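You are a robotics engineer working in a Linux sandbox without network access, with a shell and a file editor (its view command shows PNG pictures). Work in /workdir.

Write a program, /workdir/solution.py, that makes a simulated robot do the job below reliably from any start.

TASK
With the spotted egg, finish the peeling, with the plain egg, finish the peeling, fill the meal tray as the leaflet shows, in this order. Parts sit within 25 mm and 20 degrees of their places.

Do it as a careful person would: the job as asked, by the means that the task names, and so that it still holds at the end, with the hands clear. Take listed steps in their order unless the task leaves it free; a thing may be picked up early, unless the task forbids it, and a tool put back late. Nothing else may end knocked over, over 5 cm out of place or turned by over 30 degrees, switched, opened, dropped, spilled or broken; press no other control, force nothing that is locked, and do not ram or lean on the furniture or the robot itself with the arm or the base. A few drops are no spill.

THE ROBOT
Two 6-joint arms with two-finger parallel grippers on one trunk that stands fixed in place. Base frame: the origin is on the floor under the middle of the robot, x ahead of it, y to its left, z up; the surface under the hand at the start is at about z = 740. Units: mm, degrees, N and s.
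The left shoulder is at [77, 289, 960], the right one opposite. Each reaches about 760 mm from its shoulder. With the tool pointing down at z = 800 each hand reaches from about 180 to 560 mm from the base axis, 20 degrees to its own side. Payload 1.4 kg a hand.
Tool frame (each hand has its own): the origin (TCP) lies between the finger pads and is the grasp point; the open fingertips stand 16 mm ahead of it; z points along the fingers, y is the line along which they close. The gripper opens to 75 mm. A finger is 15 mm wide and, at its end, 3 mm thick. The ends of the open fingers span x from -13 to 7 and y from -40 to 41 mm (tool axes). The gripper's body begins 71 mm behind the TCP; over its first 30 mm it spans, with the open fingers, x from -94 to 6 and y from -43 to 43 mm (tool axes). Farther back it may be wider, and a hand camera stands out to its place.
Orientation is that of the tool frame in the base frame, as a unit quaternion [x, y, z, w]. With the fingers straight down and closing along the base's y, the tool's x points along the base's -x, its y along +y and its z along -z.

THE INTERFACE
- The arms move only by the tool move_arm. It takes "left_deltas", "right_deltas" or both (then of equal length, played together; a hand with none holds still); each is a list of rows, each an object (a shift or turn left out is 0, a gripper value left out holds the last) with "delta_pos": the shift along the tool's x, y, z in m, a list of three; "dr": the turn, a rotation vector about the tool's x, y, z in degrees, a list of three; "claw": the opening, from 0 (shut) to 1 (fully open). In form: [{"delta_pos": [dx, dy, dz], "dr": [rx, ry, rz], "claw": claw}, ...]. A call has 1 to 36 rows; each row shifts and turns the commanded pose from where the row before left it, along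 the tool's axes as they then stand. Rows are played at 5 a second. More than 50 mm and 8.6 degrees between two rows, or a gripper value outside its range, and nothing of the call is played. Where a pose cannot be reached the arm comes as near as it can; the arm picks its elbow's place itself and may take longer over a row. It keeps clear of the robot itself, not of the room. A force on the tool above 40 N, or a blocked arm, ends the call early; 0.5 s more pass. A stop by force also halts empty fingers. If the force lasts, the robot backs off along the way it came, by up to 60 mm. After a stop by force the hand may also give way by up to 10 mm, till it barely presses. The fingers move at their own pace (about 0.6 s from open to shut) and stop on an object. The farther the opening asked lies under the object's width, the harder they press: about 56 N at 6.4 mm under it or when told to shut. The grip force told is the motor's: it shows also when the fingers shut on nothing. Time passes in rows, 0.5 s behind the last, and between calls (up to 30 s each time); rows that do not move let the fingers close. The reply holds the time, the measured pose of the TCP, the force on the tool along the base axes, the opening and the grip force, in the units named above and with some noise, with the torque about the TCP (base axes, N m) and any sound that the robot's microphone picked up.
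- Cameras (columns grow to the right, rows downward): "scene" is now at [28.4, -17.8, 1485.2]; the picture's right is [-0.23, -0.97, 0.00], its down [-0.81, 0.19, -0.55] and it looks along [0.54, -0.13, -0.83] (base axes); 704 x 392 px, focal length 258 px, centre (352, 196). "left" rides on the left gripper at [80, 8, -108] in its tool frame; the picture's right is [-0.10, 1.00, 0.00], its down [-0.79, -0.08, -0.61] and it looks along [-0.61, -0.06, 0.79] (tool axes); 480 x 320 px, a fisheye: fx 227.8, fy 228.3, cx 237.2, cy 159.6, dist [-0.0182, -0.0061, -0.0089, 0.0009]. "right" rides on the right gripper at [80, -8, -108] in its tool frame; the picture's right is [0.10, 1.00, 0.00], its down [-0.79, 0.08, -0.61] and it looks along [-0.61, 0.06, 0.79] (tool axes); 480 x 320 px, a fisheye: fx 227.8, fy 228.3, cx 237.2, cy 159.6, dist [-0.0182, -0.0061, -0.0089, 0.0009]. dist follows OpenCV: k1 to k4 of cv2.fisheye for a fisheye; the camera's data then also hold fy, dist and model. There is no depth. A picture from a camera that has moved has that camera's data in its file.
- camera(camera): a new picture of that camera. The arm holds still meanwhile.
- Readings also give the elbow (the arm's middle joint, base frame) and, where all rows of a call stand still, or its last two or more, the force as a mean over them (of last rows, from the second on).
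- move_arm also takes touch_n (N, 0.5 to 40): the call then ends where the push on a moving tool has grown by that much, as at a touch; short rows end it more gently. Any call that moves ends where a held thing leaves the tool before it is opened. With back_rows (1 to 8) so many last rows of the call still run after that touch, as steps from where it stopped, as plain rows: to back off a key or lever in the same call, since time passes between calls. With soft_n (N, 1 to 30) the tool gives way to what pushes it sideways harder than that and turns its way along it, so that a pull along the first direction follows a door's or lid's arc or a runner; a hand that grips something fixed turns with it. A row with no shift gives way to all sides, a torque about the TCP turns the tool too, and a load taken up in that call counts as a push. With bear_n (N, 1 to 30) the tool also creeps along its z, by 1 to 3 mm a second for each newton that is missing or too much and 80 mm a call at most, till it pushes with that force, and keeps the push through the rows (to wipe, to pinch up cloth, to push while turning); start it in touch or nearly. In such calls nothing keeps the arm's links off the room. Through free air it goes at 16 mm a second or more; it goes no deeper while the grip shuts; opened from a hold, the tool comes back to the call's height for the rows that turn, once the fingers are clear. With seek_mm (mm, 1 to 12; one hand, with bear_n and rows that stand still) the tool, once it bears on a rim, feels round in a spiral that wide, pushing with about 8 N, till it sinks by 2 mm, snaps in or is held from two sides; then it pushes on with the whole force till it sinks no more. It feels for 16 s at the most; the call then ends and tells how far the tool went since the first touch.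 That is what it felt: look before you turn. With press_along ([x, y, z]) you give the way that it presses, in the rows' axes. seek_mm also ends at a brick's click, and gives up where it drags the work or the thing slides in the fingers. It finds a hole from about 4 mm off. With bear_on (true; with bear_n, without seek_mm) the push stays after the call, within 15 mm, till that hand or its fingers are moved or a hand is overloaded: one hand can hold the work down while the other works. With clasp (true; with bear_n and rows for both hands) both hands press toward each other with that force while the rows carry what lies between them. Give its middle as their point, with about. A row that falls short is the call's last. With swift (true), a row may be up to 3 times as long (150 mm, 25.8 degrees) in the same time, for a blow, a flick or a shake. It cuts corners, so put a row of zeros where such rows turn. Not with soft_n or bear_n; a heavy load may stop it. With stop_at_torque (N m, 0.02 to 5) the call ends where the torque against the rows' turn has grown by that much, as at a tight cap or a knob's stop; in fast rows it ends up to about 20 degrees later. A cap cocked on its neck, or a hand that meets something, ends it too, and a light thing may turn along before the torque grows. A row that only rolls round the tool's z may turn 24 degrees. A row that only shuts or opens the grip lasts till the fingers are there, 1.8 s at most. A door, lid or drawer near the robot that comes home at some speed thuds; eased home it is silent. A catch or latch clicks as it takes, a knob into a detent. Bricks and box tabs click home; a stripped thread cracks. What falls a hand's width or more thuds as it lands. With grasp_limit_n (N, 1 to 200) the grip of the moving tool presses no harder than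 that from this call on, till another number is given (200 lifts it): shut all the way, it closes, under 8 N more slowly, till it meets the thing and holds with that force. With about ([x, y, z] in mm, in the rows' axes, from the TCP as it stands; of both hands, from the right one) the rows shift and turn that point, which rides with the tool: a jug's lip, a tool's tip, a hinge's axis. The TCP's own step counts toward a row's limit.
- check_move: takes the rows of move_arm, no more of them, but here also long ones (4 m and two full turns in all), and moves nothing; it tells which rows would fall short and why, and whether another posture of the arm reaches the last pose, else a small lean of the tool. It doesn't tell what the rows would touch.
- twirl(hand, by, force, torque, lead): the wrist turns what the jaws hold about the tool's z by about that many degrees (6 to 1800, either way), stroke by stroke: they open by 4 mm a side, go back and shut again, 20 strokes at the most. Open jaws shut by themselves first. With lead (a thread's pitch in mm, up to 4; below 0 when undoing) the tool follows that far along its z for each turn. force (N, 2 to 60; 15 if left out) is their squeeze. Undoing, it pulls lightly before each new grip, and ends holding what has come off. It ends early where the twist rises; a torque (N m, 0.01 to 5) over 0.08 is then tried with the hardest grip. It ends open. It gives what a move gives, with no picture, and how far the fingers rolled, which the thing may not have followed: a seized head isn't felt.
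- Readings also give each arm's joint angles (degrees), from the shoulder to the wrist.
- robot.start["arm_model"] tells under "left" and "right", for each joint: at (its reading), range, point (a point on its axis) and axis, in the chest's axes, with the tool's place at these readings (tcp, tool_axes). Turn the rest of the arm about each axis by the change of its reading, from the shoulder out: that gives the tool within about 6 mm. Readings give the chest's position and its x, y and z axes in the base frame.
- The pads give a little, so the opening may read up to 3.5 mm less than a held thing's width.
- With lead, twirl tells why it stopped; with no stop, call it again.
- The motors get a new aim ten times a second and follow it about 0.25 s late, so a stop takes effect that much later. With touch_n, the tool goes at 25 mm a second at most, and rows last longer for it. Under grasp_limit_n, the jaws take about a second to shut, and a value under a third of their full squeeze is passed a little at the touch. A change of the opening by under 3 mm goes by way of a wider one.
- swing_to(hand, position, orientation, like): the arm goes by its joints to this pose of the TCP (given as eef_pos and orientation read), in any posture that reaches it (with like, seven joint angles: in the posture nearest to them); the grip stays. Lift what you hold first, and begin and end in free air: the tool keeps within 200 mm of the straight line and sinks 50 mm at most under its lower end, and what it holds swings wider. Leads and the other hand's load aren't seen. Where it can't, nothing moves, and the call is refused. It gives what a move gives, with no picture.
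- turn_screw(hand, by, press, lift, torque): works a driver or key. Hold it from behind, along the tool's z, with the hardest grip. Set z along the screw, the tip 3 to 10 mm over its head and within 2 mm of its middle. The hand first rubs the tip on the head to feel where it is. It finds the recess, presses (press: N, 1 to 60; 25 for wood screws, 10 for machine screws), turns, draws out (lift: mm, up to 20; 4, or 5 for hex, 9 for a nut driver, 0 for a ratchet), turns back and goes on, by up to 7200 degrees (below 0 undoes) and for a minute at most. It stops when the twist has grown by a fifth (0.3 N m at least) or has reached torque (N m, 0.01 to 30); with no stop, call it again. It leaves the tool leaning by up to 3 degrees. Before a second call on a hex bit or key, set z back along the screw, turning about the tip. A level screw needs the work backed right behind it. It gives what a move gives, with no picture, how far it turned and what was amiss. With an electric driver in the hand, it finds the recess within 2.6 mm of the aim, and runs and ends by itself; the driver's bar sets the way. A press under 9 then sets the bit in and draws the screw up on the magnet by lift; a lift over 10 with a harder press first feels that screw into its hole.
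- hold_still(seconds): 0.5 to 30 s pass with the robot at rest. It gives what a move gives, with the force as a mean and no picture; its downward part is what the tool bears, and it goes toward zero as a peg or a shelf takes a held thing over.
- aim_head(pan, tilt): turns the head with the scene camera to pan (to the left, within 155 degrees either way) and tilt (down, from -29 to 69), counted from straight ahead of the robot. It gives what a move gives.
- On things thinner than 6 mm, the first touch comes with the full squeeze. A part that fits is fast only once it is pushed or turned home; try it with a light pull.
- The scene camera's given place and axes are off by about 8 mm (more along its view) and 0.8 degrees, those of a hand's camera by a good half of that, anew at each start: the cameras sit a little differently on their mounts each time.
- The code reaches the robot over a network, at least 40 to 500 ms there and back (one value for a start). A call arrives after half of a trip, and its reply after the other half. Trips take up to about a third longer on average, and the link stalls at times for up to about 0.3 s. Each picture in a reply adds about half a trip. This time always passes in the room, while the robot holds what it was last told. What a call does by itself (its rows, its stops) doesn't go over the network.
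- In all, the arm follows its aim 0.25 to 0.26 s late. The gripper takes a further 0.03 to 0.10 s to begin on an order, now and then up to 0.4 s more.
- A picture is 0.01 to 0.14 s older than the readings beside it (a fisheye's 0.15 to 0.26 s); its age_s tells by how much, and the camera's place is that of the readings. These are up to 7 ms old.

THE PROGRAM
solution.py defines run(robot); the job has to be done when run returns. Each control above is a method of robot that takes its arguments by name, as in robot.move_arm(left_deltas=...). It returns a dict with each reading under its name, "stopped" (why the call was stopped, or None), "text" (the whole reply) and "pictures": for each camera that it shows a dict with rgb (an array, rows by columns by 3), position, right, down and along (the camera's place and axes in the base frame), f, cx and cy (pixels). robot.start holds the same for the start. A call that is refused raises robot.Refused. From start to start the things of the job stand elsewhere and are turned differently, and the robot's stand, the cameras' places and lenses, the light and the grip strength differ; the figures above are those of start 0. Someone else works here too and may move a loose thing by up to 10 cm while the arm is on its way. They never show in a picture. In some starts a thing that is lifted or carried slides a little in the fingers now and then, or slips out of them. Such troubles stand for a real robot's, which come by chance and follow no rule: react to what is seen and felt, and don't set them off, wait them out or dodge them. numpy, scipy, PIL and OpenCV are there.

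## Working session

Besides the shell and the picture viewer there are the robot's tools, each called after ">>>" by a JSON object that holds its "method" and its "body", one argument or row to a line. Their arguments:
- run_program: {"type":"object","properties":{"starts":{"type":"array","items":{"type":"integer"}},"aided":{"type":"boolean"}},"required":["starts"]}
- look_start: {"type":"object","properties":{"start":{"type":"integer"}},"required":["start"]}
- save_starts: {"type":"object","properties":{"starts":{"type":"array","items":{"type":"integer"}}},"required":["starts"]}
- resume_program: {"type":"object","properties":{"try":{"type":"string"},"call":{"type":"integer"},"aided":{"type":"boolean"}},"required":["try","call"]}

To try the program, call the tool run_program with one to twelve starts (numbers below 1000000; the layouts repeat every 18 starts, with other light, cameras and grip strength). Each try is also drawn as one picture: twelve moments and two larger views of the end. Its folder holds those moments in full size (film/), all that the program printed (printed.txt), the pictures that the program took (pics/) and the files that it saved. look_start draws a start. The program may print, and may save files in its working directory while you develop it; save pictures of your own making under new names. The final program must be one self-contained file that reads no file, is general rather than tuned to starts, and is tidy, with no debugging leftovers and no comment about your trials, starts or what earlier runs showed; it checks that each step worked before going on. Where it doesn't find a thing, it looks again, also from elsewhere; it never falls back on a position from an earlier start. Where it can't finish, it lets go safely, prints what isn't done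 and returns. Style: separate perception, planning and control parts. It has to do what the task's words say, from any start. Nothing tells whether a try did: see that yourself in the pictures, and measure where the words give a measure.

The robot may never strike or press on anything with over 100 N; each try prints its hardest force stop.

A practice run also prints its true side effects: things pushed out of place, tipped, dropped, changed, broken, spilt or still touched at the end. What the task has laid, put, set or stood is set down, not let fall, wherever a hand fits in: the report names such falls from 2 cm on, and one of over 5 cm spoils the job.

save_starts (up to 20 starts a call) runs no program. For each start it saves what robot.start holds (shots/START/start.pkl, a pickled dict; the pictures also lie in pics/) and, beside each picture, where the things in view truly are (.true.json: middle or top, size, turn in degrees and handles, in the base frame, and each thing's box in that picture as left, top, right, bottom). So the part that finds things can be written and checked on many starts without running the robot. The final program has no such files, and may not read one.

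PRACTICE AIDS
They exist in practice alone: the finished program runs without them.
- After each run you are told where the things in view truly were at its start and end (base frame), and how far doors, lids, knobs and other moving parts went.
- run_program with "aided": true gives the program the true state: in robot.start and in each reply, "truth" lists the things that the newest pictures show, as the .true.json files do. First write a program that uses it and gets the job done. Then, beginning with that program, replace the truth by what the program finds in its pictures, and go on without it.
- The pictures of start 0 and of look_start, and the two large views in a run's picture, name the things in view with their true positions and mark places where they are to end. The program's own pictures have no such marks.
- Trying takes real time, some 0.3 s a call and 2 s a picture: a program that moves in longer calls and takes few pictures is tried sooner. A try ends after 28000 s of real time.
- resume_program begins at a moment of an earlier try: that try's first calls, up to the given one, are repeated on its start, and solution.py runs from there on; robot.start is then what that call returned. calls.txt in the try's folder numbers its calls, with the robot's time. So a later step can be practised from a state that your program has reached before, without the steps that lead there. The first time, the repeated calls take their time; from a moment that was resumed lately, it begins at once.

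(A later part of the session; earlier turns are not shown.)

```bash
cd /workdir && sed -n 1,340p src/b_perception.py
```

```text
# ======================================================================
# Perception
# ======================================================================

TABLE_TINT = np.array([-0.20, 0.21])    # log(red / green), log(blue / green) where steel is neutral
WORK_AREA = np.array([[200.0, -680.0], [920.0, 520.0]])
SEARCH_REACH = 130.0                    # how far from its last place a hand's camera looks for a thing


def camera_pose(picture):
    u, _, vt = np.linalg.svd(np.array([picture['right'], picture['down'], picture['along']], float).T)
    T = shift(picture['position'])
    T[:3, :3] = u @ vt
    return T


def sample(image, pixels):
    """Values of an image at pixel places; zero outside it."""
    return map_coordinates(np.asarray(image, np.float32), [pixels[..., 1], pixels[..., 0]], order=1, cval=0)


class View:
    """One picture with its camera's model and its colours."""

    def __init__(self, picture, pose, tint=TABLE_TINT):
        self.rgb = np.asarray(picture['rgb'])[..., :3]
        self.pose = pose
        self.focal = np.array([picture['f'], picture.get('fy', picture['f'])], float)
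        self.centre = np.array([picture['cx'], picture['cy']], float)
        self.fisheye = np.array(picture['dist'], float) if picture.get('model') == 'fisheye' else None
        smooth = cv2.GaussianBlur(self.rgb.astype(np.float32), (0, 0), 0.6)
        self.brightness = smooth.max(-1)
        self.log_brightness = np.log(self.brightness + 6)
        logs = np.log(smooth + 6)
        ratios = logs[..., [0, 2]] - logs[..., [1]]
        self.tint = self._table_tint(ratios, tint)
        self.red, self.blue = np.moveaxis(ratios - self.tint + TABLE_TINT, -1, 0)
        black = (self.brightness < 12) | ((self.brightness < 50) & (np.hypot(self.red, self.blue) < 0.14))
        self.seen = cv2.dilate(black.astype(np.uint8), np.ones((3, 3))) == 0

    def _table_tint(self, ratios, fallback):
        """The table's colour in this picture, which gives the white balance."""
        rows, columns = (grid.astype(int) for grid in combinations(*(np.arange(0, n, 4) for n in ratios.shape[:2])))
        pixels = np.c_[columns, rows]
        ground = self.on_plane(pixels, TABLE_Z)[:, :2]
        usable = ((ground > WORK_AREA[0]) & (ground < WORK_AREA[1])).all(1) & (self.brightness[rows, columns] > 40)
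        colours = ratios[rows, columns][usable]
        blueness = colours[:, 1] - colours[:, 0]
        blueness[colours[:, 1] < -0.04] = 0
        if np.sum(blueness > 0.18) < 120:
            return fallback
        return np.median(colours[blueness > np.percentile(blueness[blueness > 0.18], 80) - 0.06], 0)

    def moved(self, change):
        """The same picture with its camera's pose changed."""
        other = copy(self)
        other.pose = change @ self.pose
        return other

    def _distort(self, angle):
        return 1 + np.polyval(np.r_[self.fisheye[::-1], 0], angle ** 2)

    def project(self, points):
        local = (points - at(self.pose)) @ self.pose[:3, :3]
        if self.fisheye is None:
            return local[..., :2] / np.maximum(local[..., 2:], 1e-3) * self.focal + self.centre
        angle = np.minimum(np.arctan2(norm(local[..., :2]), local[..., 2]), 1.5)
        return unit(local[..., :2]) * (angle * self._distort(angle))[..., None] * self.focal + self.centre

    def rays(self, pixels):
        plane = (pixels - self.centre) / self.focal
        if self.fisheye is None:
            local = unit(np.concatenate([plane, np.ones_like(plane[..., :1])], -1))
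        else:
            angle = norm(plane)
            for _ in range(6):
                angle = norm(plane) / self._distort(angle)
            local = np.concatenate([unit(plane) * np.sin(angle)[..., None], np.cos(angle)[..., None]], -1)
        return local @ self.pose[:3, :3].T

    def along_to_plane(self, directions, z):
        return at(self.pose) + directions * (z - at(self.pose)[2]) / np.minimum(directions[..., 2:], -1e-3)

    def on_plane(self, pixels, z):
        return self.along_to_plane(self.rays(pixels), z)

    def hide(self, points, margin=2):
        """Mark what lies behind a convex body as not seen."""
        mask = np.zeros(self.seen.shape, np.uint8)
        cv2.fillPoly(mask, [np.round(self.project(silhouette(self, points)[0])).astype(np.int32)], 1)
        self.seen = self.seen & (cv2.dilate(mask, np.ones((2 * margin + 1,) * 2)) == 0)

    @cached_property
    def orange(self):
        """Egg shell, tempeh and tangerine, with spots and glints filled in."""
        orange = (ramp(self.red - self.blue, 0.2, 0.55) * ramp(self.red, 0.02, 0.16)
                  * ramp(self.red + self.blue, 0.5, 0.3))
        return cv2.morphologyEx(orange, cv2.MORPH_CLOSE, np.ones((3, 3))) if self.fisheye is not None else orange

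    @cached_property
    def pale(self):
        """Egg white, the inside of loose shell, steel and paper."""
        return ramp(self.red, -0.3, -0.08) * ramp(self.blue, 0.14, 0.06) * (1 - self.orange)

    def colour_of(self, kind):
        """How well each pixel's colour suits a kind, from 0 to 1."""
        red, blue = self.red, self.blue
        if kind is TRAY:
            return ramp(np.hypot(red, blue), 0.27, 0.05)
        if kind is PLATTER:
            return ramp(np.hypot(red - 0.07, blue + 0.13), 0.27, 0.05)
        if kind is DISH:
            return ramp(red + blue, -0.05, -0.45) * ramp(red - blue, 0.2, 0.05)
        if kind is ROLL:
            return ramp(red + blue, -0.08, -0.5) * ramp(red, 0.14, 0.02) * ramp(red - blue, -0.05, 0.15)
        if kind is TUB:
            return ramp(red + blue, 0.08, 0.7)
        if kind is EGG:
            return self.orange + 0.5 * self.pale
        return self.orange


# ---------------------------------------------------------------- outlines

def silhouette(view, points, spacing=3.0):
    """Evenly spaced points on the silhouette of a convex body, and its direction there."""
    offsets = points - at(view.pose)
    ahead = unit(unit(offsets).mean(0))
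    across = unit(np.cross(ahead, np.eye(3)[np.argmin(abs(ahead))]))
    flat = np.c_[offsets @ across, offsets @ np.cross(ahead, across)] / np.maximum(offsets @ ahead, 1.0)[:, None]
    hull = cv2.convexHull((flat * 1000).astype(np.float32), returnPoints=False)[:, 0]
    return along_loop(points[hull], spacing)


def along_loop(corners, spacing):
    loop = np.vstack([corners, corners[:1]])
    run = np.r_[0, np.cumsum(norm(np.diff(loop, axis=0)))]
    stations = np.linspace(0, run[-1], max(24, int(run[-1] / spacing)), endpoint=False)

    def point(where):
        return np.stack([np.interp(where % run[-1], run, column) for column in loop.T], -1)

    return point(stations), unit(point(stations + 1.5) - point(stations - 1.5))


def image_normals(view, points, directions, inside):
    """Pixels of points on an edge, and the unit normals there that lead away from `inside`."""
    pixels = view.project(points)
    tangents = unit(view.project(points + directions) - pixels)
    normals = np.c_[tangents[:, 1], -tangents[:, 0]]
    away = pixels - view.project(points + 2 * unit(inside - points))
    return pixels, normals * np.where(dot(normals, away) < 0, -1, 1)[:, None]


def find_steps(image, seen, pixels, normals, reach, least, either_way=False):
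    """Along each normal, the place where the image falls most steeply; and which places count."""
    offsets = np.arange(-reach - 2.5, reach + 2.6, 0.5)
    line = pixels[:, None] + normals[:, None] * offsets[:, None]
    kernel = np.array([1, 2, 2, 2, 0, -2, -2, -2, -1]) / 7
    window = np.lib.stride_tricks.sliding_window_view
    fall = window(sample(image, line), len(kernel), axis=1) @ kernel
    fall = abs(fall) if either_way else fall
    fall[~window(sample(seen, line) > 0.99, len(kernel), axis=1).all(-1)] = np.nan
    offsets = offsets[4:-4]
    peak = np.nan_to_num(fall * (1 - 0.3 * (offsets / reach) ** 2)).argmax(1).clip(1, len(offsets) - 2)
    before, top, after = (fall[np.arange(len(pixels)), peak + k] for k in (-1, 0, 1))
    found = (top > least) & (top > 0.95 * before) & (top > 0.95 * after)
    fine = np.nan_to_num(0.25 * (before - after) / np.minimum(before - 2 * top + after, -1e-6)).clip(-0.5, 0.5)
    return pixels + normals * (offsets[peak] + fine)[:, None], found


def tray_seams(pose):
    """Points, directions and middles of the edges of the tray's compartments."""
    _, _, corner, hollows = HOLLOWS[TRAY]
    for x, y, length, width in hollows:
        loop = transform(pose, rounded_rectangle(length, width, corner, TRAY.half[2]) + [x, y, 0])
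        yield (*along_loop(loop, 8.0), loop.mean(0))


def in_sight(view, pixels, normals):
    return np.minimum(sample(view.seen, pixels - 3 * normals), sample(view.seen, pixels + 3 * normals)) > 0.99


def outline_edges(view, kind, pose, reach):
    """Points on a thing's outline, the picture's edges near them, the normals there,
    which edges were found, and which should be there."""
    body = transform(pose, kind.outline)
    points, directions = silhouette(view, body, max(2.5, kind.size[0] / 55))
    pixels, normals = image_normals(view, points, directions, body.mean(0))
    visible = in_sight(view, pixels, normals)
    if kind is not EGG:
        edges, found = find_steps(view.colour_of(kind), view.seen, pixels, normals, reach, 0.15)
        return points, edges, normals, found, visible
    edges, found = find_steps(view.orange, view.seen, pixels, normals, reach, 0.3)
    bare = is_bare(transform(inverse(pose), points))
    white_edges, white_found = find_steps(view.red, view.seen, pixels, normals, min(reach, 3), 0.1)
    edges[bare], found[bare] = white_edges[bare], white_found[bare]
    return points, edges, normals, found, visible


def inner_edges(view, kind, pose, reach):
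    """Like outline_edges, for the edges within the outline: the tray's seams and the edge of an egg's shell."""
    if kind is TRAY and reach <= 4:
        for points, directions, middle in tray_seams(pose):
            pixels, normals = image_normals(view, points, directions, middle)
            edges, found = find_steps(view.log_brightness, view.seen, pixels, normals, reach, 0.06, True)
            yield points[found], edges[found], normals[found]
    if kind is EGG:
        corners = SHELL_EDGE * [0.7, 1]
        run = np.r_[0, np.cumsum(norm(np.diff(corners, axis=0)))]
        around, from_tip = (np.interp(np.arange(0, run[-1], 6), run, column) for column in SHELL_EDGE.T)
        points, outward = on_egg(around, from_tip)
        points, outward = transform(pose, points), transform(attitude(pose), outward)
        directions = unit(np.gradient(points, axis=0))
        pixels, normals = image_normals(view, points, directions, points + np.cross(outward, directions))
        edges, found = find_steps(view.orange, view.seen, pixels, normals, reach, 0.3, True)
        found &= dot(outward, unit(at(view.pose) - points)) > 0.45
        yield points[found], edges[found], normals[found]


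@dataclass
class Fit:
    pose: np.ndarray
    agreeing: float     # share of the visible outline that lies on an edge
    visible: float      # share of the outline that is visible


def fit_outline(view, kind, guess, spread, reaches=(7, 4, 2.5, 2)):
    """Move a guessed pose until the kind's outline lies on the picture's edges.
    `spread` holds the likely errors of the guess: three shifts and three turns."""
    step = np.zeros(6)
    firmness = np.diag(1 / np.square(spread, dtype=float))
    for reach in reaches:
        pose = nudged(guess, step)
        points, edges, normals, found, visible = outline_edges(view, kind, pose, reach)
        parts = [(points[found], edges[found], normals[found]), *inner_edges(view, kind, pose, reach)]
        points, edges, normals = (np.vstack(column) for column in zip(*parts))
        local = transform(inverse(pose), points)
        softness = max(0.6, reach / 4)
        for _ in range(5):
            trials = nudged(guess, step + np.vstack([np.zeros(6), 0.05 * np.eye(6)]))
            misses = dot(view.project(transform(trials, local)) - edges, normals)
            slopes = (misses[1:] - misses[0]) / 0.05
            weighted = slopes * min(0.4, 12 / (len(points) + 1)) / (softness ** 2 + misses[0] ** 2)
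            step = step - np.linalg.solve(weighted @ slopes.T + firmness, weighted @ misses[0] + firmness @ step)
    agreeing = np.sum(abs(misses[0, :found.sum()]) < 1 + view.focal[0] / norm(at(guess) - at(view.pose)))
    return Fit(nudged(guess, step), min(1.0, agreeing / max(visible.sum(), 1)), visible.mean())


# ---------------------------------------------------------------- searching

def ground_grid(middle, reach, cell):
    """Points on a level grid about `middle`; rows run along x and columns along y."""
    xs, ys = (np.arange(-int(r / cell), int(r / cell) + 1) * cell for r in np.broadcast_to(reach, 2))
    return middle + np.stack(np.meshgrid(xs, ys, [0], indexing='ij'), -1)[:, :, 0]


def footprint(view, body, grid):
    """Mask of the grid points that a convex body covers in the picture."""
    cell = grid[1, 0, 0] - grid[0, 0, 0]
    shadow = (view.along_to_plane(unit(body - at(view.pose)), grid[0, 0, 2]) - grid[0, 0])[:, 1::-1] / cell
    mask = np.zeros(grid.shape[:2], np.uint8)
    cv2.fillConvexPoly(mask, cv2.convexHull(np.round(shadow.clip(-999, 999) * 16).astype(np.int32)), 1, shift=4)
    return mask


def correlate(image, template):
    return cv2.filter2D(image.astype(np.float32), -1, template.astype(np.float32), borderType=cv2.BORDER_CONSTANT)


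def behind_leaflet(view, leaflet, points):
    """Which points the leaflet, with its printed foods, hides from the camera."""
    face = inverse(leaflet @ turn(Y, LEAFLET_LEAN))
    points, camera = transform(face, points), at(face @ view.pose)
    share = camera[0] / np.minimum(camera[0] - points[..., :1], -1e-6)
    crossing = camera + share * (points - camera)
    return (points[..., 0] > 0) & (abs(crossing[..., 1]) < LEAFLET_WIDTH / 2 + 10) & (crossing[..., 2] < LEAFLET_LENGTH + 10)


def search(view, kind, middle, reach, leaflet=None, most=4):
    """Level poses within `reach` of `middle` whose silhouette has the kind's colour, best first."""
    cell = (5.0 if kind in HOLLOWS else 2.5) * (1 if view.fisheye is not None else 1.3)
    radius = 1.25 * np.hypot(*kind.half[:2]) + 18
    grid = ground_grid(middle, np.add(reach, radius), cell)
    pixels = view.project(grid)
    seen = sample(view.seen, pixels)
    if leaflet is not None:
        seen *= ~behind_leaflet(view, leaflet, grid)
    colour = sample(view.colour_of(kind), pixels) * seen
    patch = ground_grid(middle, radius, cell)
    yaws = np.arange(0, min(kind.period, 180), {ROLL: 10, TEMPEH: 15, EGG: 30}.get(kind, 6)) if kind.period else [0]
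    scores = []
    for yaw in yaws:
        inside = footprint(view, transform(level(middle, yaw), kind.outline), patch)
        ring = cv2.dilate(inside, np.ones((7, 7))) - cv2.dilate(inside, np.ones((3, 3)))
        scores.append(correlate(2 * colour - seen, inside / inside.sum())
                      - 0.7 * correlate(ramp(colour, 0.5, 1), ring / ring.sum()))
    best = np.where((abs(grid - middle)[..., :2] <= reach).all(-1), np.max(scores, 0), -1)
    hits = []
    while len(hits) < most and best.max() > 0.05:
        spot = np.unravel_index(best.argmax(), best.shape)
        pose = level(grid[spot], yaws[np.argmax([score[spot] for score in scores])])
        hits.append((float(best[spot]), pose))
        best[(abs(transform(inverse(pose), grid)) < 1.3 * kind.half).all(-1)] = -1
    return hits


def tray_direction(view, pose):
    """The empty tray's pose or the same turned half round, whichever leaves the floors free of edges."""
    steepness = np.hypot(*np.gradient(view.log_brightness))
    floors = ground_grid(np.zeros(3), TRAY.half[:2], 4.0).reshape(-1, 3)
    floors = floors[hollow_distance(TRAY, floors + 100 * Z) < -16]

    def roughness(candidate):
        pixels = view.project(transform(candidate, floors))
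        return dot(sample(steepness, pixels), sample(view.seen, pixels)) / (sample(view.seen, pixels).sum() + 1)

    return min((pose, pose @ turn(Z, 180)), key=roughness)


def leaflet_points(across, up):
    """Points on the leaflet's face (its own frame) from shares of its half width and its length."""
    lean = np.radians(LEAFLET_LEAN)
    up = np.asarray(up) * LEAFLET_LENGTH
    return np.c_[up * np.sin(lean), np.asarray(across) * LEAFLET_WIDTH / 2, up * np.cos(lean)]


def find_leaflet(view):
    """Pose of the leaflet: a pale board with the blue table before it and beside its foot."""
    face = leaflet_points(*combinations(np.linspace(-0.96, 0.96, 9), [0.03, 0.15, 0.4, 0.9]))
    around = np.vstack([leaflet_points(np.linspace(-1, 1, 16), np.zeros(16)) - 14 * X,
                        leaflet_points(*combinations([-1.05, 1.05], [0.02, 0.06, 0.1, 0.15, 0.2]))])
    blue = cv2.GaussianBlur(ramp(view.blue - view.red, 0.12, 0.3), (0, 0), 1)
    paper = cv2.GaussianBlur(view.pale * ramp(view.brightness / np.percentile(view.brightness, 97), 0.4, 0.9), (0, 0), 1)
    best, span, count = np.array([780.0, -80.0, 0.0]), np.array([180.0, 450.0, 30.0]), (19, 31, 11)
    for _ in range(3):
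        x, y, yaw = combinations(*(np.linspace(b - s, b + s, n) for b, s, n in zip(best, span, count)))
        poses = level(np.c_[x, y, np.full(len(x), TABLE_Z)], yaw)
        score = (sample(paper - blue, view.project(transform(poses, face))).mean(1)
```

```bash
cd /workdir && sed -n 340,650p src/b_perception.py
```

```text
        score = (sample(paper - blue, view.project(transform(poses, face))).mean(1)
                 + sample(blue, view.project(transform(poses, around))).mean(1))
        best, span, count = np.c_[x, y, yaw][score.argmax()], 3 * span / count, (9, 9, 9)
    return poses[score.argmax()] if score.max() > 0.9 else None


# ---------------------------------------------------------------- eggs and their shell

EGG_POINTS, EGG_NORMALS = on_egg(np.arange(240) * 137.508, np.degrees(np.arccos(np.linspace(-1, 1, 242)[1:-1])))
EGG_BARE = is_bare(EGG_POINTS)
EGG_AREAS = norm(EGG_POINTS / EGG.half ** 2) * EGG.half[1] * 4 / len(EGG_POINTS)


def egg_pixels(view, poses):
    """Pixels of an egg's surface points, and how squarely each faces the camera."""
    points = transform(poses, EGG_POINTS)
    return view.project(points), dot(transform(attitude(poses), EGG_NORMALS), unit(at(view.pose) - points)).clip(0)


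def egg_matches(view, poses, offsets):
    """How well an egg's brown and white match the picture, for each pose and each offset in pixels.
    Brown counts most, since loose shell and steel look like the white."""
    evidence = np.stack([2 * view.orange - 1, 1.4 * view.pale - 1 + 0.3 * view.orange]) * view.seen
    margin = 1 + np.abs(offsets).max()
    evidence = np.pad(evidence, ((0, 0), (2 * margin,) * 2, (2 * margin,) * 2)).astype(np.float32)
    _, height, width = evidence.shape
    pixels, facing = egg_pixels(view, poses)
    pixels = (np.round(pixels).astype(int) + 2 * margin).clip(margin, [width - margin, height - margin])
    cells = (EGG_BARE * height + pixels[..., 1]) * width + pixels[..., 0]
    weights = (facing * EGG_AREAS).astype(np.float32)
    return np.stack([dot(evidence.take(cells + down * width + right), weights) for right, down in offsets], -1)


def fit_egg(view, position, expected, spread):
    """Fit of an egg that lies near a position. The nearer that is to its expected pose,
    the more it is held to the expected attitude."""
    trust = ramp(norm(position - at(expected)), 45, 15)
    yaw, roll = combinations(yaw_of(expected) + np.arange(-180, 180, 15), np.arange(0, 360, 20))
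    poses = shift(position) @ turn(Z, yaw) @ turn(X, roll)
    pixel_size = norm(position - at(view.pose)) / view.focal[0]
    offsets = np.round(np.stack(combinations(*[np.arange(-12, 12.1, 3)] * 2), -1) / pixel_size).astype(int)
    matches = egg_matches(view, poses, offsets)

    def likely(poses):
        alike = np.sum(poses[..., :3, :3] * expected[:3, :3], -2)
        return (0.01 + trust * 0.1) * alike[..., 0] + (0.01 + trust * 0.03) * alike[..., 2]

    scores, fits = matches.max(1) + likely(poses), []
    for _ in range(2):
        best = scores.argmax()
        middle = view.on_plane(view.project(position) + offsets[matches[best].argmax()], position[2])
        fits.append(fit_outline(view, EGG, shift(middle) @ attitude(poses[best]), spread, (5, 3, 2)))
        scores[(abs(wrap(yaw - yaw[best])) < 25) & (abs(wrap(roll - roll[best])) < 45)] = -9
    return max(fits, key=lambda fit: egg_match(view, fit.pose) + 0.2 * fit.agreeing + likely(fit.pose))


def egg_match(view, pose):
    return egg_matches(view, pose, [(0, 0)])[0]


def spottiness(view, pose):
    """Share of an egg's brown that is dark spots; NaN if too little of it shows."""
    size = int(4.5 * view.focal[0] / norm(at(pose) - at(view.pose))) * 2 + 1
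    red = np.log(cv2.GaussianBlur(view.rgb[..., 0].astype(np.float32), (0, 0), 0.6) + 6)
    dips = np.minimum(np.log(cv2.medianBlur(view.rgb[..., 0].copy(), size + 4) + 6.0) - red,
                      cv2.morphologyEx(red, cv2.MORPH_BLACKHAT, cv2.getStructuringElement(cv2.MORPH_ELLIPSE, (size, size))))
    pixels, facing = egg_pixels(view, pose @ turn(X, np.arange(-6, 7, 3)))
    brown = (facing * sample(view.seen, pixels) > 0.6) & ~EGG_BARE & (sample(view.orange, pixels) > 0.5)
    return np.mean(sample(dips, pixels)[brown] > 0.2) if brown.sum() > 60 else np.nan


def shell_area(view, table, spot):
    """Area (mm²) of the loose shell that shows on the dish's floor about a spot."""
    view, cell, radius = copy(view), 1.5, 36
    for egg in table.eggs:
        view.hide(transform(egg.pose, 1.12 * EGG.outline))
    grid = ground_grid(np.r_[spot[:2], TABLE_Z + HOLLOWS[DISH][0] + 3], radius, cell)
    pixels = view.project(grid)
    in_dish = footprint(view, transform(table.dish.pose, DISH.outline * [0.93, 0.93, 1]), grid)
    shell = in_dish * (norm((grid - spot)[..., :2]) < radius) * (sample(view.seen & (view.red > -0.25), pixels) > 0.9)
    return cv2.morphologyEx(shell.astype(np.uint8), cv2.MORPH_OPEN, np.ones((3, 3))).sum() * cell ** 2


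# ---------------------------------------------------------------- the hand in its own camera

# Corners of an open finger's silhouette near its tip (tool frame): apex, inner edge, outer edge.
FINGER_EDGES = np.array([[10.7, 36.25, 20.0], [-11.0, 37.0, 4.0], [5.0, 46.9, -11.1]])


def mount_error(view, tool):
    """The step (base axes) from the camera's given pose to its true one, judged by where the
    open fingers appear; None if they can't be made out."""
    share = np.linspace(0.33, 1, 12)[:, None]
    lines = [(apex + share * (end - apex), np.tile(unit(end - apex), (12, 1)), apex + share * (other - apex))
             for apex, inner, outer in (transform(tool, FINGER_EDGES * [1, side, 1]) for side in (1, -1))
             for end, other in ((inner, outer), (outer, inner))]
    points, directions, inside = (np.vstack(column) for column in zip(*lines))
    normals = image_normals(view, points, directions, inside)[1]
    darkness = -np.log(view.brightness + 10)
    shifts = np.stack(combinations(*[np.arange(-15, 15.1, 1.5)] * 2, np.arange(-24, 24.1, 4)), -1)
    shifts = shifts @ view.pose[:3, :3].T
    pixels = view.project(points - shifts[:, None])
    contrast = sample(darkness, pixels - 1.5 * normals) - sample(darkness, pixels + 2 * normals)
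    step = np.r_[shifts[contrast.clip(-0.3, 0.3).sum(1).argmax()], 0, 0, 0]

    def finger_pixels(trial):
        return view.project(transform(view.pose @ inverse(nudged(view.pose, trial)), points))

    for reach in (2.5, 1.5):
        edges, found = find_steps(-view.brightness, np.ones_like(darkness), finger_pixels(step), normals, reach, 4)
        fit = least_squares(lambda trial: np.r_[dot(finger_pixels(trial) - edges, normals)[found], trial[3:] / 0.4],
                            step, loss='cauchy', f_scale=0.5)
        step = fit.x
    return step if np.sum(abs(fit.fun[:-3]) < 0.6) > 0.7 * len(points) else None


def hide_hand(view, tool, opening):
    """Mark what the hand's own fingers and body cover."""
    finger = np.array([[8, -0.8, 17], [8, 3, 17], [-8, -0.5, 12], [-70, 0, -36], [8, 0, -60], [8, 30, -52],
                       [8, 33, -62]]) + opening / 2 * Y
    for side in (1, -1):
        view.hide(transform(tool, finger * [1, side, 1]))
    view.hide(transform(tool, np.stack(combinations([-94, 9], [-46, 46], [-110, -57]), -1)))


# ---------------------------------------------------------------- keeping track of the table

def share_in_view(view, thing):
    return sample(view.seen, view.project(silhouette(view, transform(thing.pose, thing.kind.outline))[0])).mean()


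def is_plausible(view, kind, fit):
    """Whether a fit has the kind's outline and colour."""
    middle = kind.outline.mean(0)
    shrunk = transform(fit.pose, middle + (kind.outline - middle) * (0.93 if kind in HOLLOWS else 0.6))
    pixels = view.project(silhouette(view, shrunk)[0])
    seen = sample(view.seen, pixels)
    coloured = dot(sample(view.colour_of(kind), pixels), seen) > 0.5 * seen.sum()
    return (coloured and fit.visible > 0.3 and fit.agreeing > (0.45 if kind is EGG else 0.62)
            and (kind is not EGG or egg_match(view, fit.pose) > 0.15))


def turned_like(pose, kind, earlier):
    """Of a level pose and the same turned half round, the one nearer to an earlier pose."""
    flip = earlier is not None and kind.period > 0 and dot(pose[:3, 0], earlier[:3, 0]) < 0
    return pose @ turn(Z, 180) if flip else pose


def fit_close_up(view, table, thing, guess, doubt):
    """Fit of a thing in a hand's picture, from a guess; `doubt` is that of the view's height and tilt."""
    kind = thing.kind
    if kind is EGG:
        return fit_egg(view, table.at_rest(kind, at(guess)), thing.pose, (5, 5, doubt[0], 4, 4, 10))
    guess = level(table.at_rest(kind, at(guess)), yaw_of(turned_like(guess, kind, thing.pose)))
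    tilt = doubt[1] if kind in HOLLOWS else 0.1
    return fit_outline(view, kind, guess, (15, 15, doubt[0], tilt, tilt, 8 if kind.period else 0.1),
                       (20, 12, 7, 4, 2.5, 2) if kind in HOLLOWS else (12, 7, 4, 2.5, 2))


def find_close_up(view, table, thing, doubt, reach):
    """Fit of a thing where it last was or, failing that, within reach of there; None if there is none."""
    def acceptable(fit):
        taken = any(other is not thing and other.pose is not None and thing.kind not in HOLLOWS
                    and other.distance(at(fit.pose)[None])[0] < 0 for other in table.foods)
        return is_plausible(view, thing.kind, fit) and not taken

    def quality(fit):
        turned = abs(wrap(yaw_of(fit.pose) - yaw_of(thing.pose), thing.kind.period or 1))
        strayed = norm(at(fit.pose) - at(thing.pose))
        return fit.agreeing + 0.5 * fit.visible - 0.15 * ramp(turned, 15, 80) - 0.15 * ramp(strayed, 15, 100)

    fits = list(filter(acceptable, [fit_close_up(view, table, thing, thing.pose, doubt)]))
    if reach and not (fits and fits[0].agreeing > (0.7 if thing.kind is EGG else 0.8)):
        hits = search(view, thing.kind, at(thing.pose), reach, table.leaflet, 1 if thing.kind in HOLLOWS else 3)
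        guesses = [pose for _, pose in hits]
        if thing.kind in HOLLOWS:
            guesses += [shift(at(pose)) @ attitude(thing.pose) for pose in guesses]
        fits += filter(acceptable, (fit_close_up(view, table, thing, pose, doubt) for pose in guesses))
    return max(fits, key=quality, default=None)


def levelling_step(table, thing, pose, tool):
    """The rise and the tilt of the tool that would show a thing, seen at `pose`, level and at rest."""
    position = table.at_rest(thing.kind, at(pose))
    level_pose = level(position, yaw_of(pose)) if thing.kind in HOLLOWS else shift(position) @ attitude(pose)
    return step_between(tool, level_pose @ inverse(pose) @ tool) * [0, 0, 1, 1, 1, 0]


def note_pose(table, thing, pose):
    position = table.at_rest(thing.kind, at(pose))
    thing.pose = shift(position) @ attitude(pose) if thing.kind is EGG else level(position, yaw_of(pose))


def note_vessel(table, vessel, pose, held=None):
    """Note a vessel's pose; what lies in it goes along."""
    before = vessel.pose
    inside = [food for food in table.foods if food is not held and food.pose is not None and vessel.covers(at(food.pose))]
    note_pose(table, vessel, pose)
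    for food in inside:
        food.pose = vessel.pose @ inverse(before) @ food.pose


def fit_held(view, thing, tool):
    """Pose of a thing between the fingers, where it may have slid or swung; None if it can't be made out."""
    view = view.moved(inverse(tool))
    swing = 12 if thing.kind.period else 3
    fit = fit_outline(view, thing.kind, inverse(tool) @ thing.pose, (2.5, 0.7, 4, 3, swing, 4), (12, 7, 4, 2.5, 2))
    return tool @ fit.pose if is_plausible(view, thing.kind, fit) else None


def hide_food(view, food):
    size = 2 * food.kind.half
    body = food.kind.outline if food.kind is not TUB else np.vstack(
        [rounded_rectangle(*size[:2], food.kind.corner, z) for z in (-size[2] / 2, size[2] / 2)])
    view.hide(transform(food.pose, body))


def gap_to(thing, position):
    """How far a position lies beside a thing, seen from above."""
    local = transform(inverse(levelled(thing.pose)), position[None])[0] * [1, 1, 0]
    return prism_distance(local, (*thing.kind.half[:2], 500), thing.kind.corner)


def inspect(view, table, tool, doubt, wanted=(), held=None):
    """Update the things near the hand from a picture of its camera, searching widely for the wanted ones.
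    Returns the things shown and the error found in the tool's height and tilt."""
    def near(things, limit):
        close = [thing for thing in things if thing.pose is not None and thing is not held and
                 (thing in wanted or gap_to(thing, at(tool)) < limit and share_in_view(view, thing) > (0.35 if thing.kind in HOLLOWS else 0.65))]
        return sorted(close, key=lambda thing: (thing not in wanted, gap_to(thing, at(tool))))

    shown, error = [], None
    for thing in near(table.vessels, 110) + near(table.foods, 140):
        reach = SEARCH_REACH if thing in wanted else 40
        fit = find_close_up(view, table, thing, doubt if error is None else (0.3, 0.3), reach)
        if fit is None:
            continue
        if error is None:
            error = levelling_step(table, thing, fit.pose, tool)
            change = nudged(tool, error) @ inverse(tool)
            view, fit.pose = view.moved(change), change @ fit.pose
        if thing.kind in HOLLOWS:
            note_vessel(table, thing, fit.pose, held)
        else:
            note_pose(table, thing, fit.pose)
        shown.append(thing)
    if all(egg in shown for egg in table.eggs):
        tell_eggs_apart(view, table)
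    return shown, np.zeros(6) if error is None else error


def tell_eggs_apart(view, table):
    """Give the eggs, both in view, each other's pose if the plain one has the more spots."""
    spotted, plain = table.eggs
    if spottiness(view, plain.pose) > spottiness(view, spotted.pose) + 0.025:
        spotted.pose, plain.pose = plain.pose, spotted.pose


def colour_misfit(view, kind, pose):
    """How far the colour at a pose lies from that of the kind, for the kinds that are all orange."""
    typical = {EGG: -0.48, TEMPEH: -0.63, TANGERINE: -0.9}
    pixels = view.project(transform(pose, 0.5 * kind.outline))
    return abs(np.median(sample(view.blue, pixels)) - typical[kind]) if kind in typical else 0.0


def find_alike(view, table, things):
    """Rough poses for things of one colour anywhere on the table, as far as they can be seen."""
    middle, reach = WORK_AREA.mean(0), np.ptp(WORK_AREA, axis=0) / 2
    places, costs = [], {}
    for kind in dict.fromkeys(thing.kind for thing in things):
        for score, pose in search(view, kind, np.r_[middle, TABLE_Z + kind.half[2]], reach, table.leaflet, len(things) + 2):
            position = view.on_plane(view.project(at(pose)), table.at_rest(kind, at(pose))[2])
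            fit = fit_outline(view, kind, shift(position) @ attitude(pose), (8, 8, 0.1, 0.1, 0.1, 8), (4, 2.5, 2))
            if score + fit.agreeing < 0.9:
                continue
            place = next((k for k, other in enumerate(places) if norm(other - position) < 25), len(places))
            if place == len(places):
                places.append(position)
            costs[kind, place] = (colour_misfit(view, kind, fit.pose) - score - 0.5 * fit.agreeing, fit.pose)
    matrix = np.full((len(things), len(places) + len(things)), 0.5)
    for row, thing in enumerate(things):
        expected = table.dish.pose if thing.pose is None and thing.kind is EGG else thing.pose
        for place, position in enumerate(places):
            strayed = 0.5 if expected is None else ramp(norm((position - at(expected))[:2]), 0, 200)
            matrix[row, place] = costs.get((thing.kind, place), [9])[0] + 0.8 * strayed
    return {things[row]: costs[things[row].kind, place][1]
            for row, place in zip(*linear_sum_assignment(matrix)) if place < len(places)}


def survey(view, table, held=None):
    """Update the table from a picture of the scene camera, and return the things that it shows.
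    A pose known from close up is kept unless the thing has clearly moved."""
    if table.leaflet is None:
        table.leaflet = find_leaflet(view)
    foods = [food for food in table.foods if food is not held]
    shown = []
    for group in ([table.dish], [table.tray], [table.platter], *([food for food in foods if food.kind in kinds]
                  for kinds in ((ROLL,), (TUB,), (EGG, TEMPEH, TANGERINE)))):
        for thing, pose in find_alike(view, table, group).items():
            shown.append(thing)
            if thing.pose is None and thing.kind is TRAY:
                pose = tray_direction(view, pose)
            if thing.pose is None or norm((at(pose) - at(thing.pose))[:2]) > 35:
                note_pose(table, thing, turned_like(pose, thing.kind, thing.pose))
    return shown
```

>>> {"method": "run_program", "body": {
  "starts": [0,1,5,6],
  "aided": true
}}

```text
start 0: the program ran to its end; ended at 392 s after 280 calls; force stops 0; side effects: none; picture: runs/019_start0/film.png
truly, at the start (base frame, mm): spotted egg middle [540.0, 220.0, 765.0], turned -16.0 degrees; plain egg middle [535.0, 138.0, 765.0], turned 9.0 degrees; steel meal tray middle [449.0, -105.0, 753.0], turned 2.0 degrees; rice cake roll middle [680.0, -426.0, 762.0], turned -93.0 degrees; rice cake roll middle [612.0, -422.0, 762.0], turned -93.0 degrees; fried tempeh middle [542.0, -378.0, 753.0], turned -88.0 degrees; chilli sauce tub middle [338.0, -320.0, 754.0], turned 16.0 degrees; tangerine middle [468.0, -394.0, 767.0], turned -93.0 degrees; green peeling dish middle [540.0, 180.0, 755.0], turned -90.0 degrees; serving platter middle [575.0, -420.0, 747.0], turned -93.0 degrees
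truly, at the end (base frame, mm): spotted egg middle [525.0, 235.0, 766.0], turned -52.0 degrees; plain egg middle [511.0, 149.0, 766.0], turned 33.0 degrees; steel meal tray middle [449.0, -105.0, 753.0], turned 2.0 degrees; rice cake roll middle [680.0, -426.0, 762.0], turned -93.0 degrees; rice cake roll middle [612.0, -422.0, 762.0], turned -93.0 degrees; fried tempeh middle [542.0, -378.0, 753.0], turned -88.0 degrees; chilli sauce tub middle [338.0, -320.0, 754.0], turned 16.0 degrees; tangerine middle [468.0, -394.0, 767.0], turned -93.0 degrees; green peeling dish middle [540.0, 179.0, 755.0], turned -90.0 degrees; leaflet middle [803.0, 14.0, 873.0], turned -82.0 degrees; serving platter middle [575.0, -420.0, 747.0], turned -93.0 degrees

start 1: the program ran to its end; ended at 895 s after 491 calls; force stops 0; side effects: none; picture: runs/019_start1/film.png
truly, at the start (base frame, mm): spotted egg middle [540.0, 270.0, 765.0], turned -16.0 degrees; plain egg middle [535.0, 188.0, 765.0], turned 9.0 degrees; steel meal tray middle [435.0, -86.0, 753.0], turned -4.0 degrees; rice cake roll middle [569.0, -483.0, 758.0], turned 22.0 degrees; rice cake roll middle [672.0, -114.0, 758.0], turned 29.0 degrees; fried tempeh middle [586.0, -329.0, 753.0], turned -96.0 degrees; chilli sauce tub middle [525.0, -377.0, 758.0], turned -90.0 degrees; tangerine middle [457.0, -305.0, 767.0], turned -90.0 degrees; green peeling dish middle [540.0, 230.0, 755.0], turned -90.0 degrees; serving platter middle [565.0, -325.0, 747.0], turned -90.0 degrees
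truly, at the end (base frame, mm): spotted egg middle [570.0, 259.0, 765.0], turned 1.0 degrees; plain egg middle [515.0, 195.0, 766.0], turned 7.0 degrees; steel meal tray middle [435.0, -86.0, 753.0], turned -4.0 degrees; rice cake roll middle [569.0, -483.0, 758.0], turned 22.0 degrees; rice cake roll middle [672.0, -114.0, 758.0], turned 29.0 degrees; fried tempeh middle [586.0, -329.0, 753.0], turned -96.0 degrees; chilli sauce tub middle [525.0, -377.0, 758.0], turned -90.0 degrees; tangerine middle [457.0, -305.0, 767.0], turned -90.0 degrees; green peeling dish middle [549.0, 236.0, 755.0], turned -92.0 degrees; serving platter middle [565.0, -325.0, 747.0], turned -90.0 degrees
Setback: no room to set the spotted egg down
Setback: no room to set the spotted egg down

start 5: the program ran to its end; ended at 592 s after 399 calls; force stops 0; side effects: none; picture: runs/019_start5/film.png
truly, at the start (base frame, mm): spotted egg middle [540.0, 320.0, 765.0], turned -16.0 degrees; plain egg middle [535.0, 238.0, 765.0], turned 9.0 degrees; steel meal tray middle [398.0, 7.0, 753.0], turned -82.0 degrees; rice cake roll middle [670.0, -275.0, 762.0], turned -90.0 degrees; rice cake roll middle [602.0, -275.0, 762.0], turned -90.0 degrees; fried tempeh middle [377.0, -289.0, 749.0], turned -62.0 degrees; chilli sauce tub middle [512.0, -445.0, 754.0], turned 12.0 degrees; tangerine middle [457.0, -255.0, 767.0], turned -90.0 degrees; green peeling dish middle [540.0, 280.0, 755.0], turned -90.0 degrees; serving platter middle [565.0, -275.0, 747.0], turned -90.0 degrees
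truly, at the end (base frame, mm): spotted egg middle [517.0, 350.0, 767.0], turned -34.0 degrees; plain egg middle [518.0, 233.0, 765.0], turned -16.0 degrees; steel meal tray middle [398.0, 7.0, 753.0], turned -82.0 degrees; rice cake roll middle [670.0, -275.0, 762.0], turned -90.0 degrees; rice cake roll middle [602.0, -275.0, 762.0], turned -90.0 degrees; fried tempeh middle [377.0, -289.0, 749.0], turned -62.0 degrees; chilli sauce tub middle [512.0, -445.0, 754.0], turned 12.0 degrees; tangerine middle [457.0, -255.0, 767.0], turned -90.0 degrees; green peeling dish middle [544.0, 286.0, 755.0], turned -91.0 degrees; serving platter middle [565.0, -275.0, 747.0], turned -90.0 degrees
Setback: the left arm stopped: stopped in row 2 (left hand): the held thing left the tool; the commanded pose is now the measured one
Setback: no way to grip the spotted egg
Setback: the spotted egg is not where it was expected
Setback: the spotted egg is not where it was expected
Setback: the spotted egg is not where it was expected
Setback: the spotted egg is not where it was expected
Setback: the spotted egg is not where it was expected
Setback: the spotted egg is not where it was expected

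start 6: the program ran to its end; ended at 475 s after 280 calls; force stops 0; side effects: none; picture: runs/019_start6/film.png
truly, at the start (base frame, mm): spotted egg middle [540.0, 370.0, 765.0], turned -16.0 degrees; plain egg middle [535.0, 288.0, 765.0], turned 9.0 degrees; steel meal tray middle [546.0, 57.0, 753.0], turned 16.0 degrees; rice cake roll middle [697.0, -243.0, 762.0], turned 86.0 degrees; rice cake roll middle [323.0, -267.0, 758.0], turned 111.0 degrees; fried tempeh middle [541.0, -186.0, 753.0], turned -86.0 degrees; chilli sauce tub middle [585.0, -303.0, 758.0], turned 37.0 degrees; tangerine middle [467.0, -204.0, 767.0], turned -91.0 degrees; green peeling dish middle [540.0, 330.0, 755.0], turned -90.0 degrees; serving platter middle [575.0, -227.0, 747.0], turned -91.0 degrees
truly, at the end (base frame, mm): spotted egg middle [513.0, 382.0, 765.0], turned -37.0 degrees; plain egg middle [525.0, 288.0, 765.0], turned -30.0 degrees; steel meal tray middle [546.0, 57.0, 753.0], turned 16.0 degrees; rice cake roll middle [697.0, -243.0, 762.0], turned 86.0 degrees; rice cake roll middle [323.0, -267.0, 758.0], turned 111.0 degrees; fried tempeh middle [541.0, -186.0, 753.0], turned -86.0 degrees; chilli sauce tub middle [585.0, -303.0, 758.0], turned 37.0 degrees; tangerine middle [467.0, -204.0, 767.0], turned -91.0 degrees; green peeling dish middle [541.0, 331.0, 755.0], turned -90.0 degrees
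```

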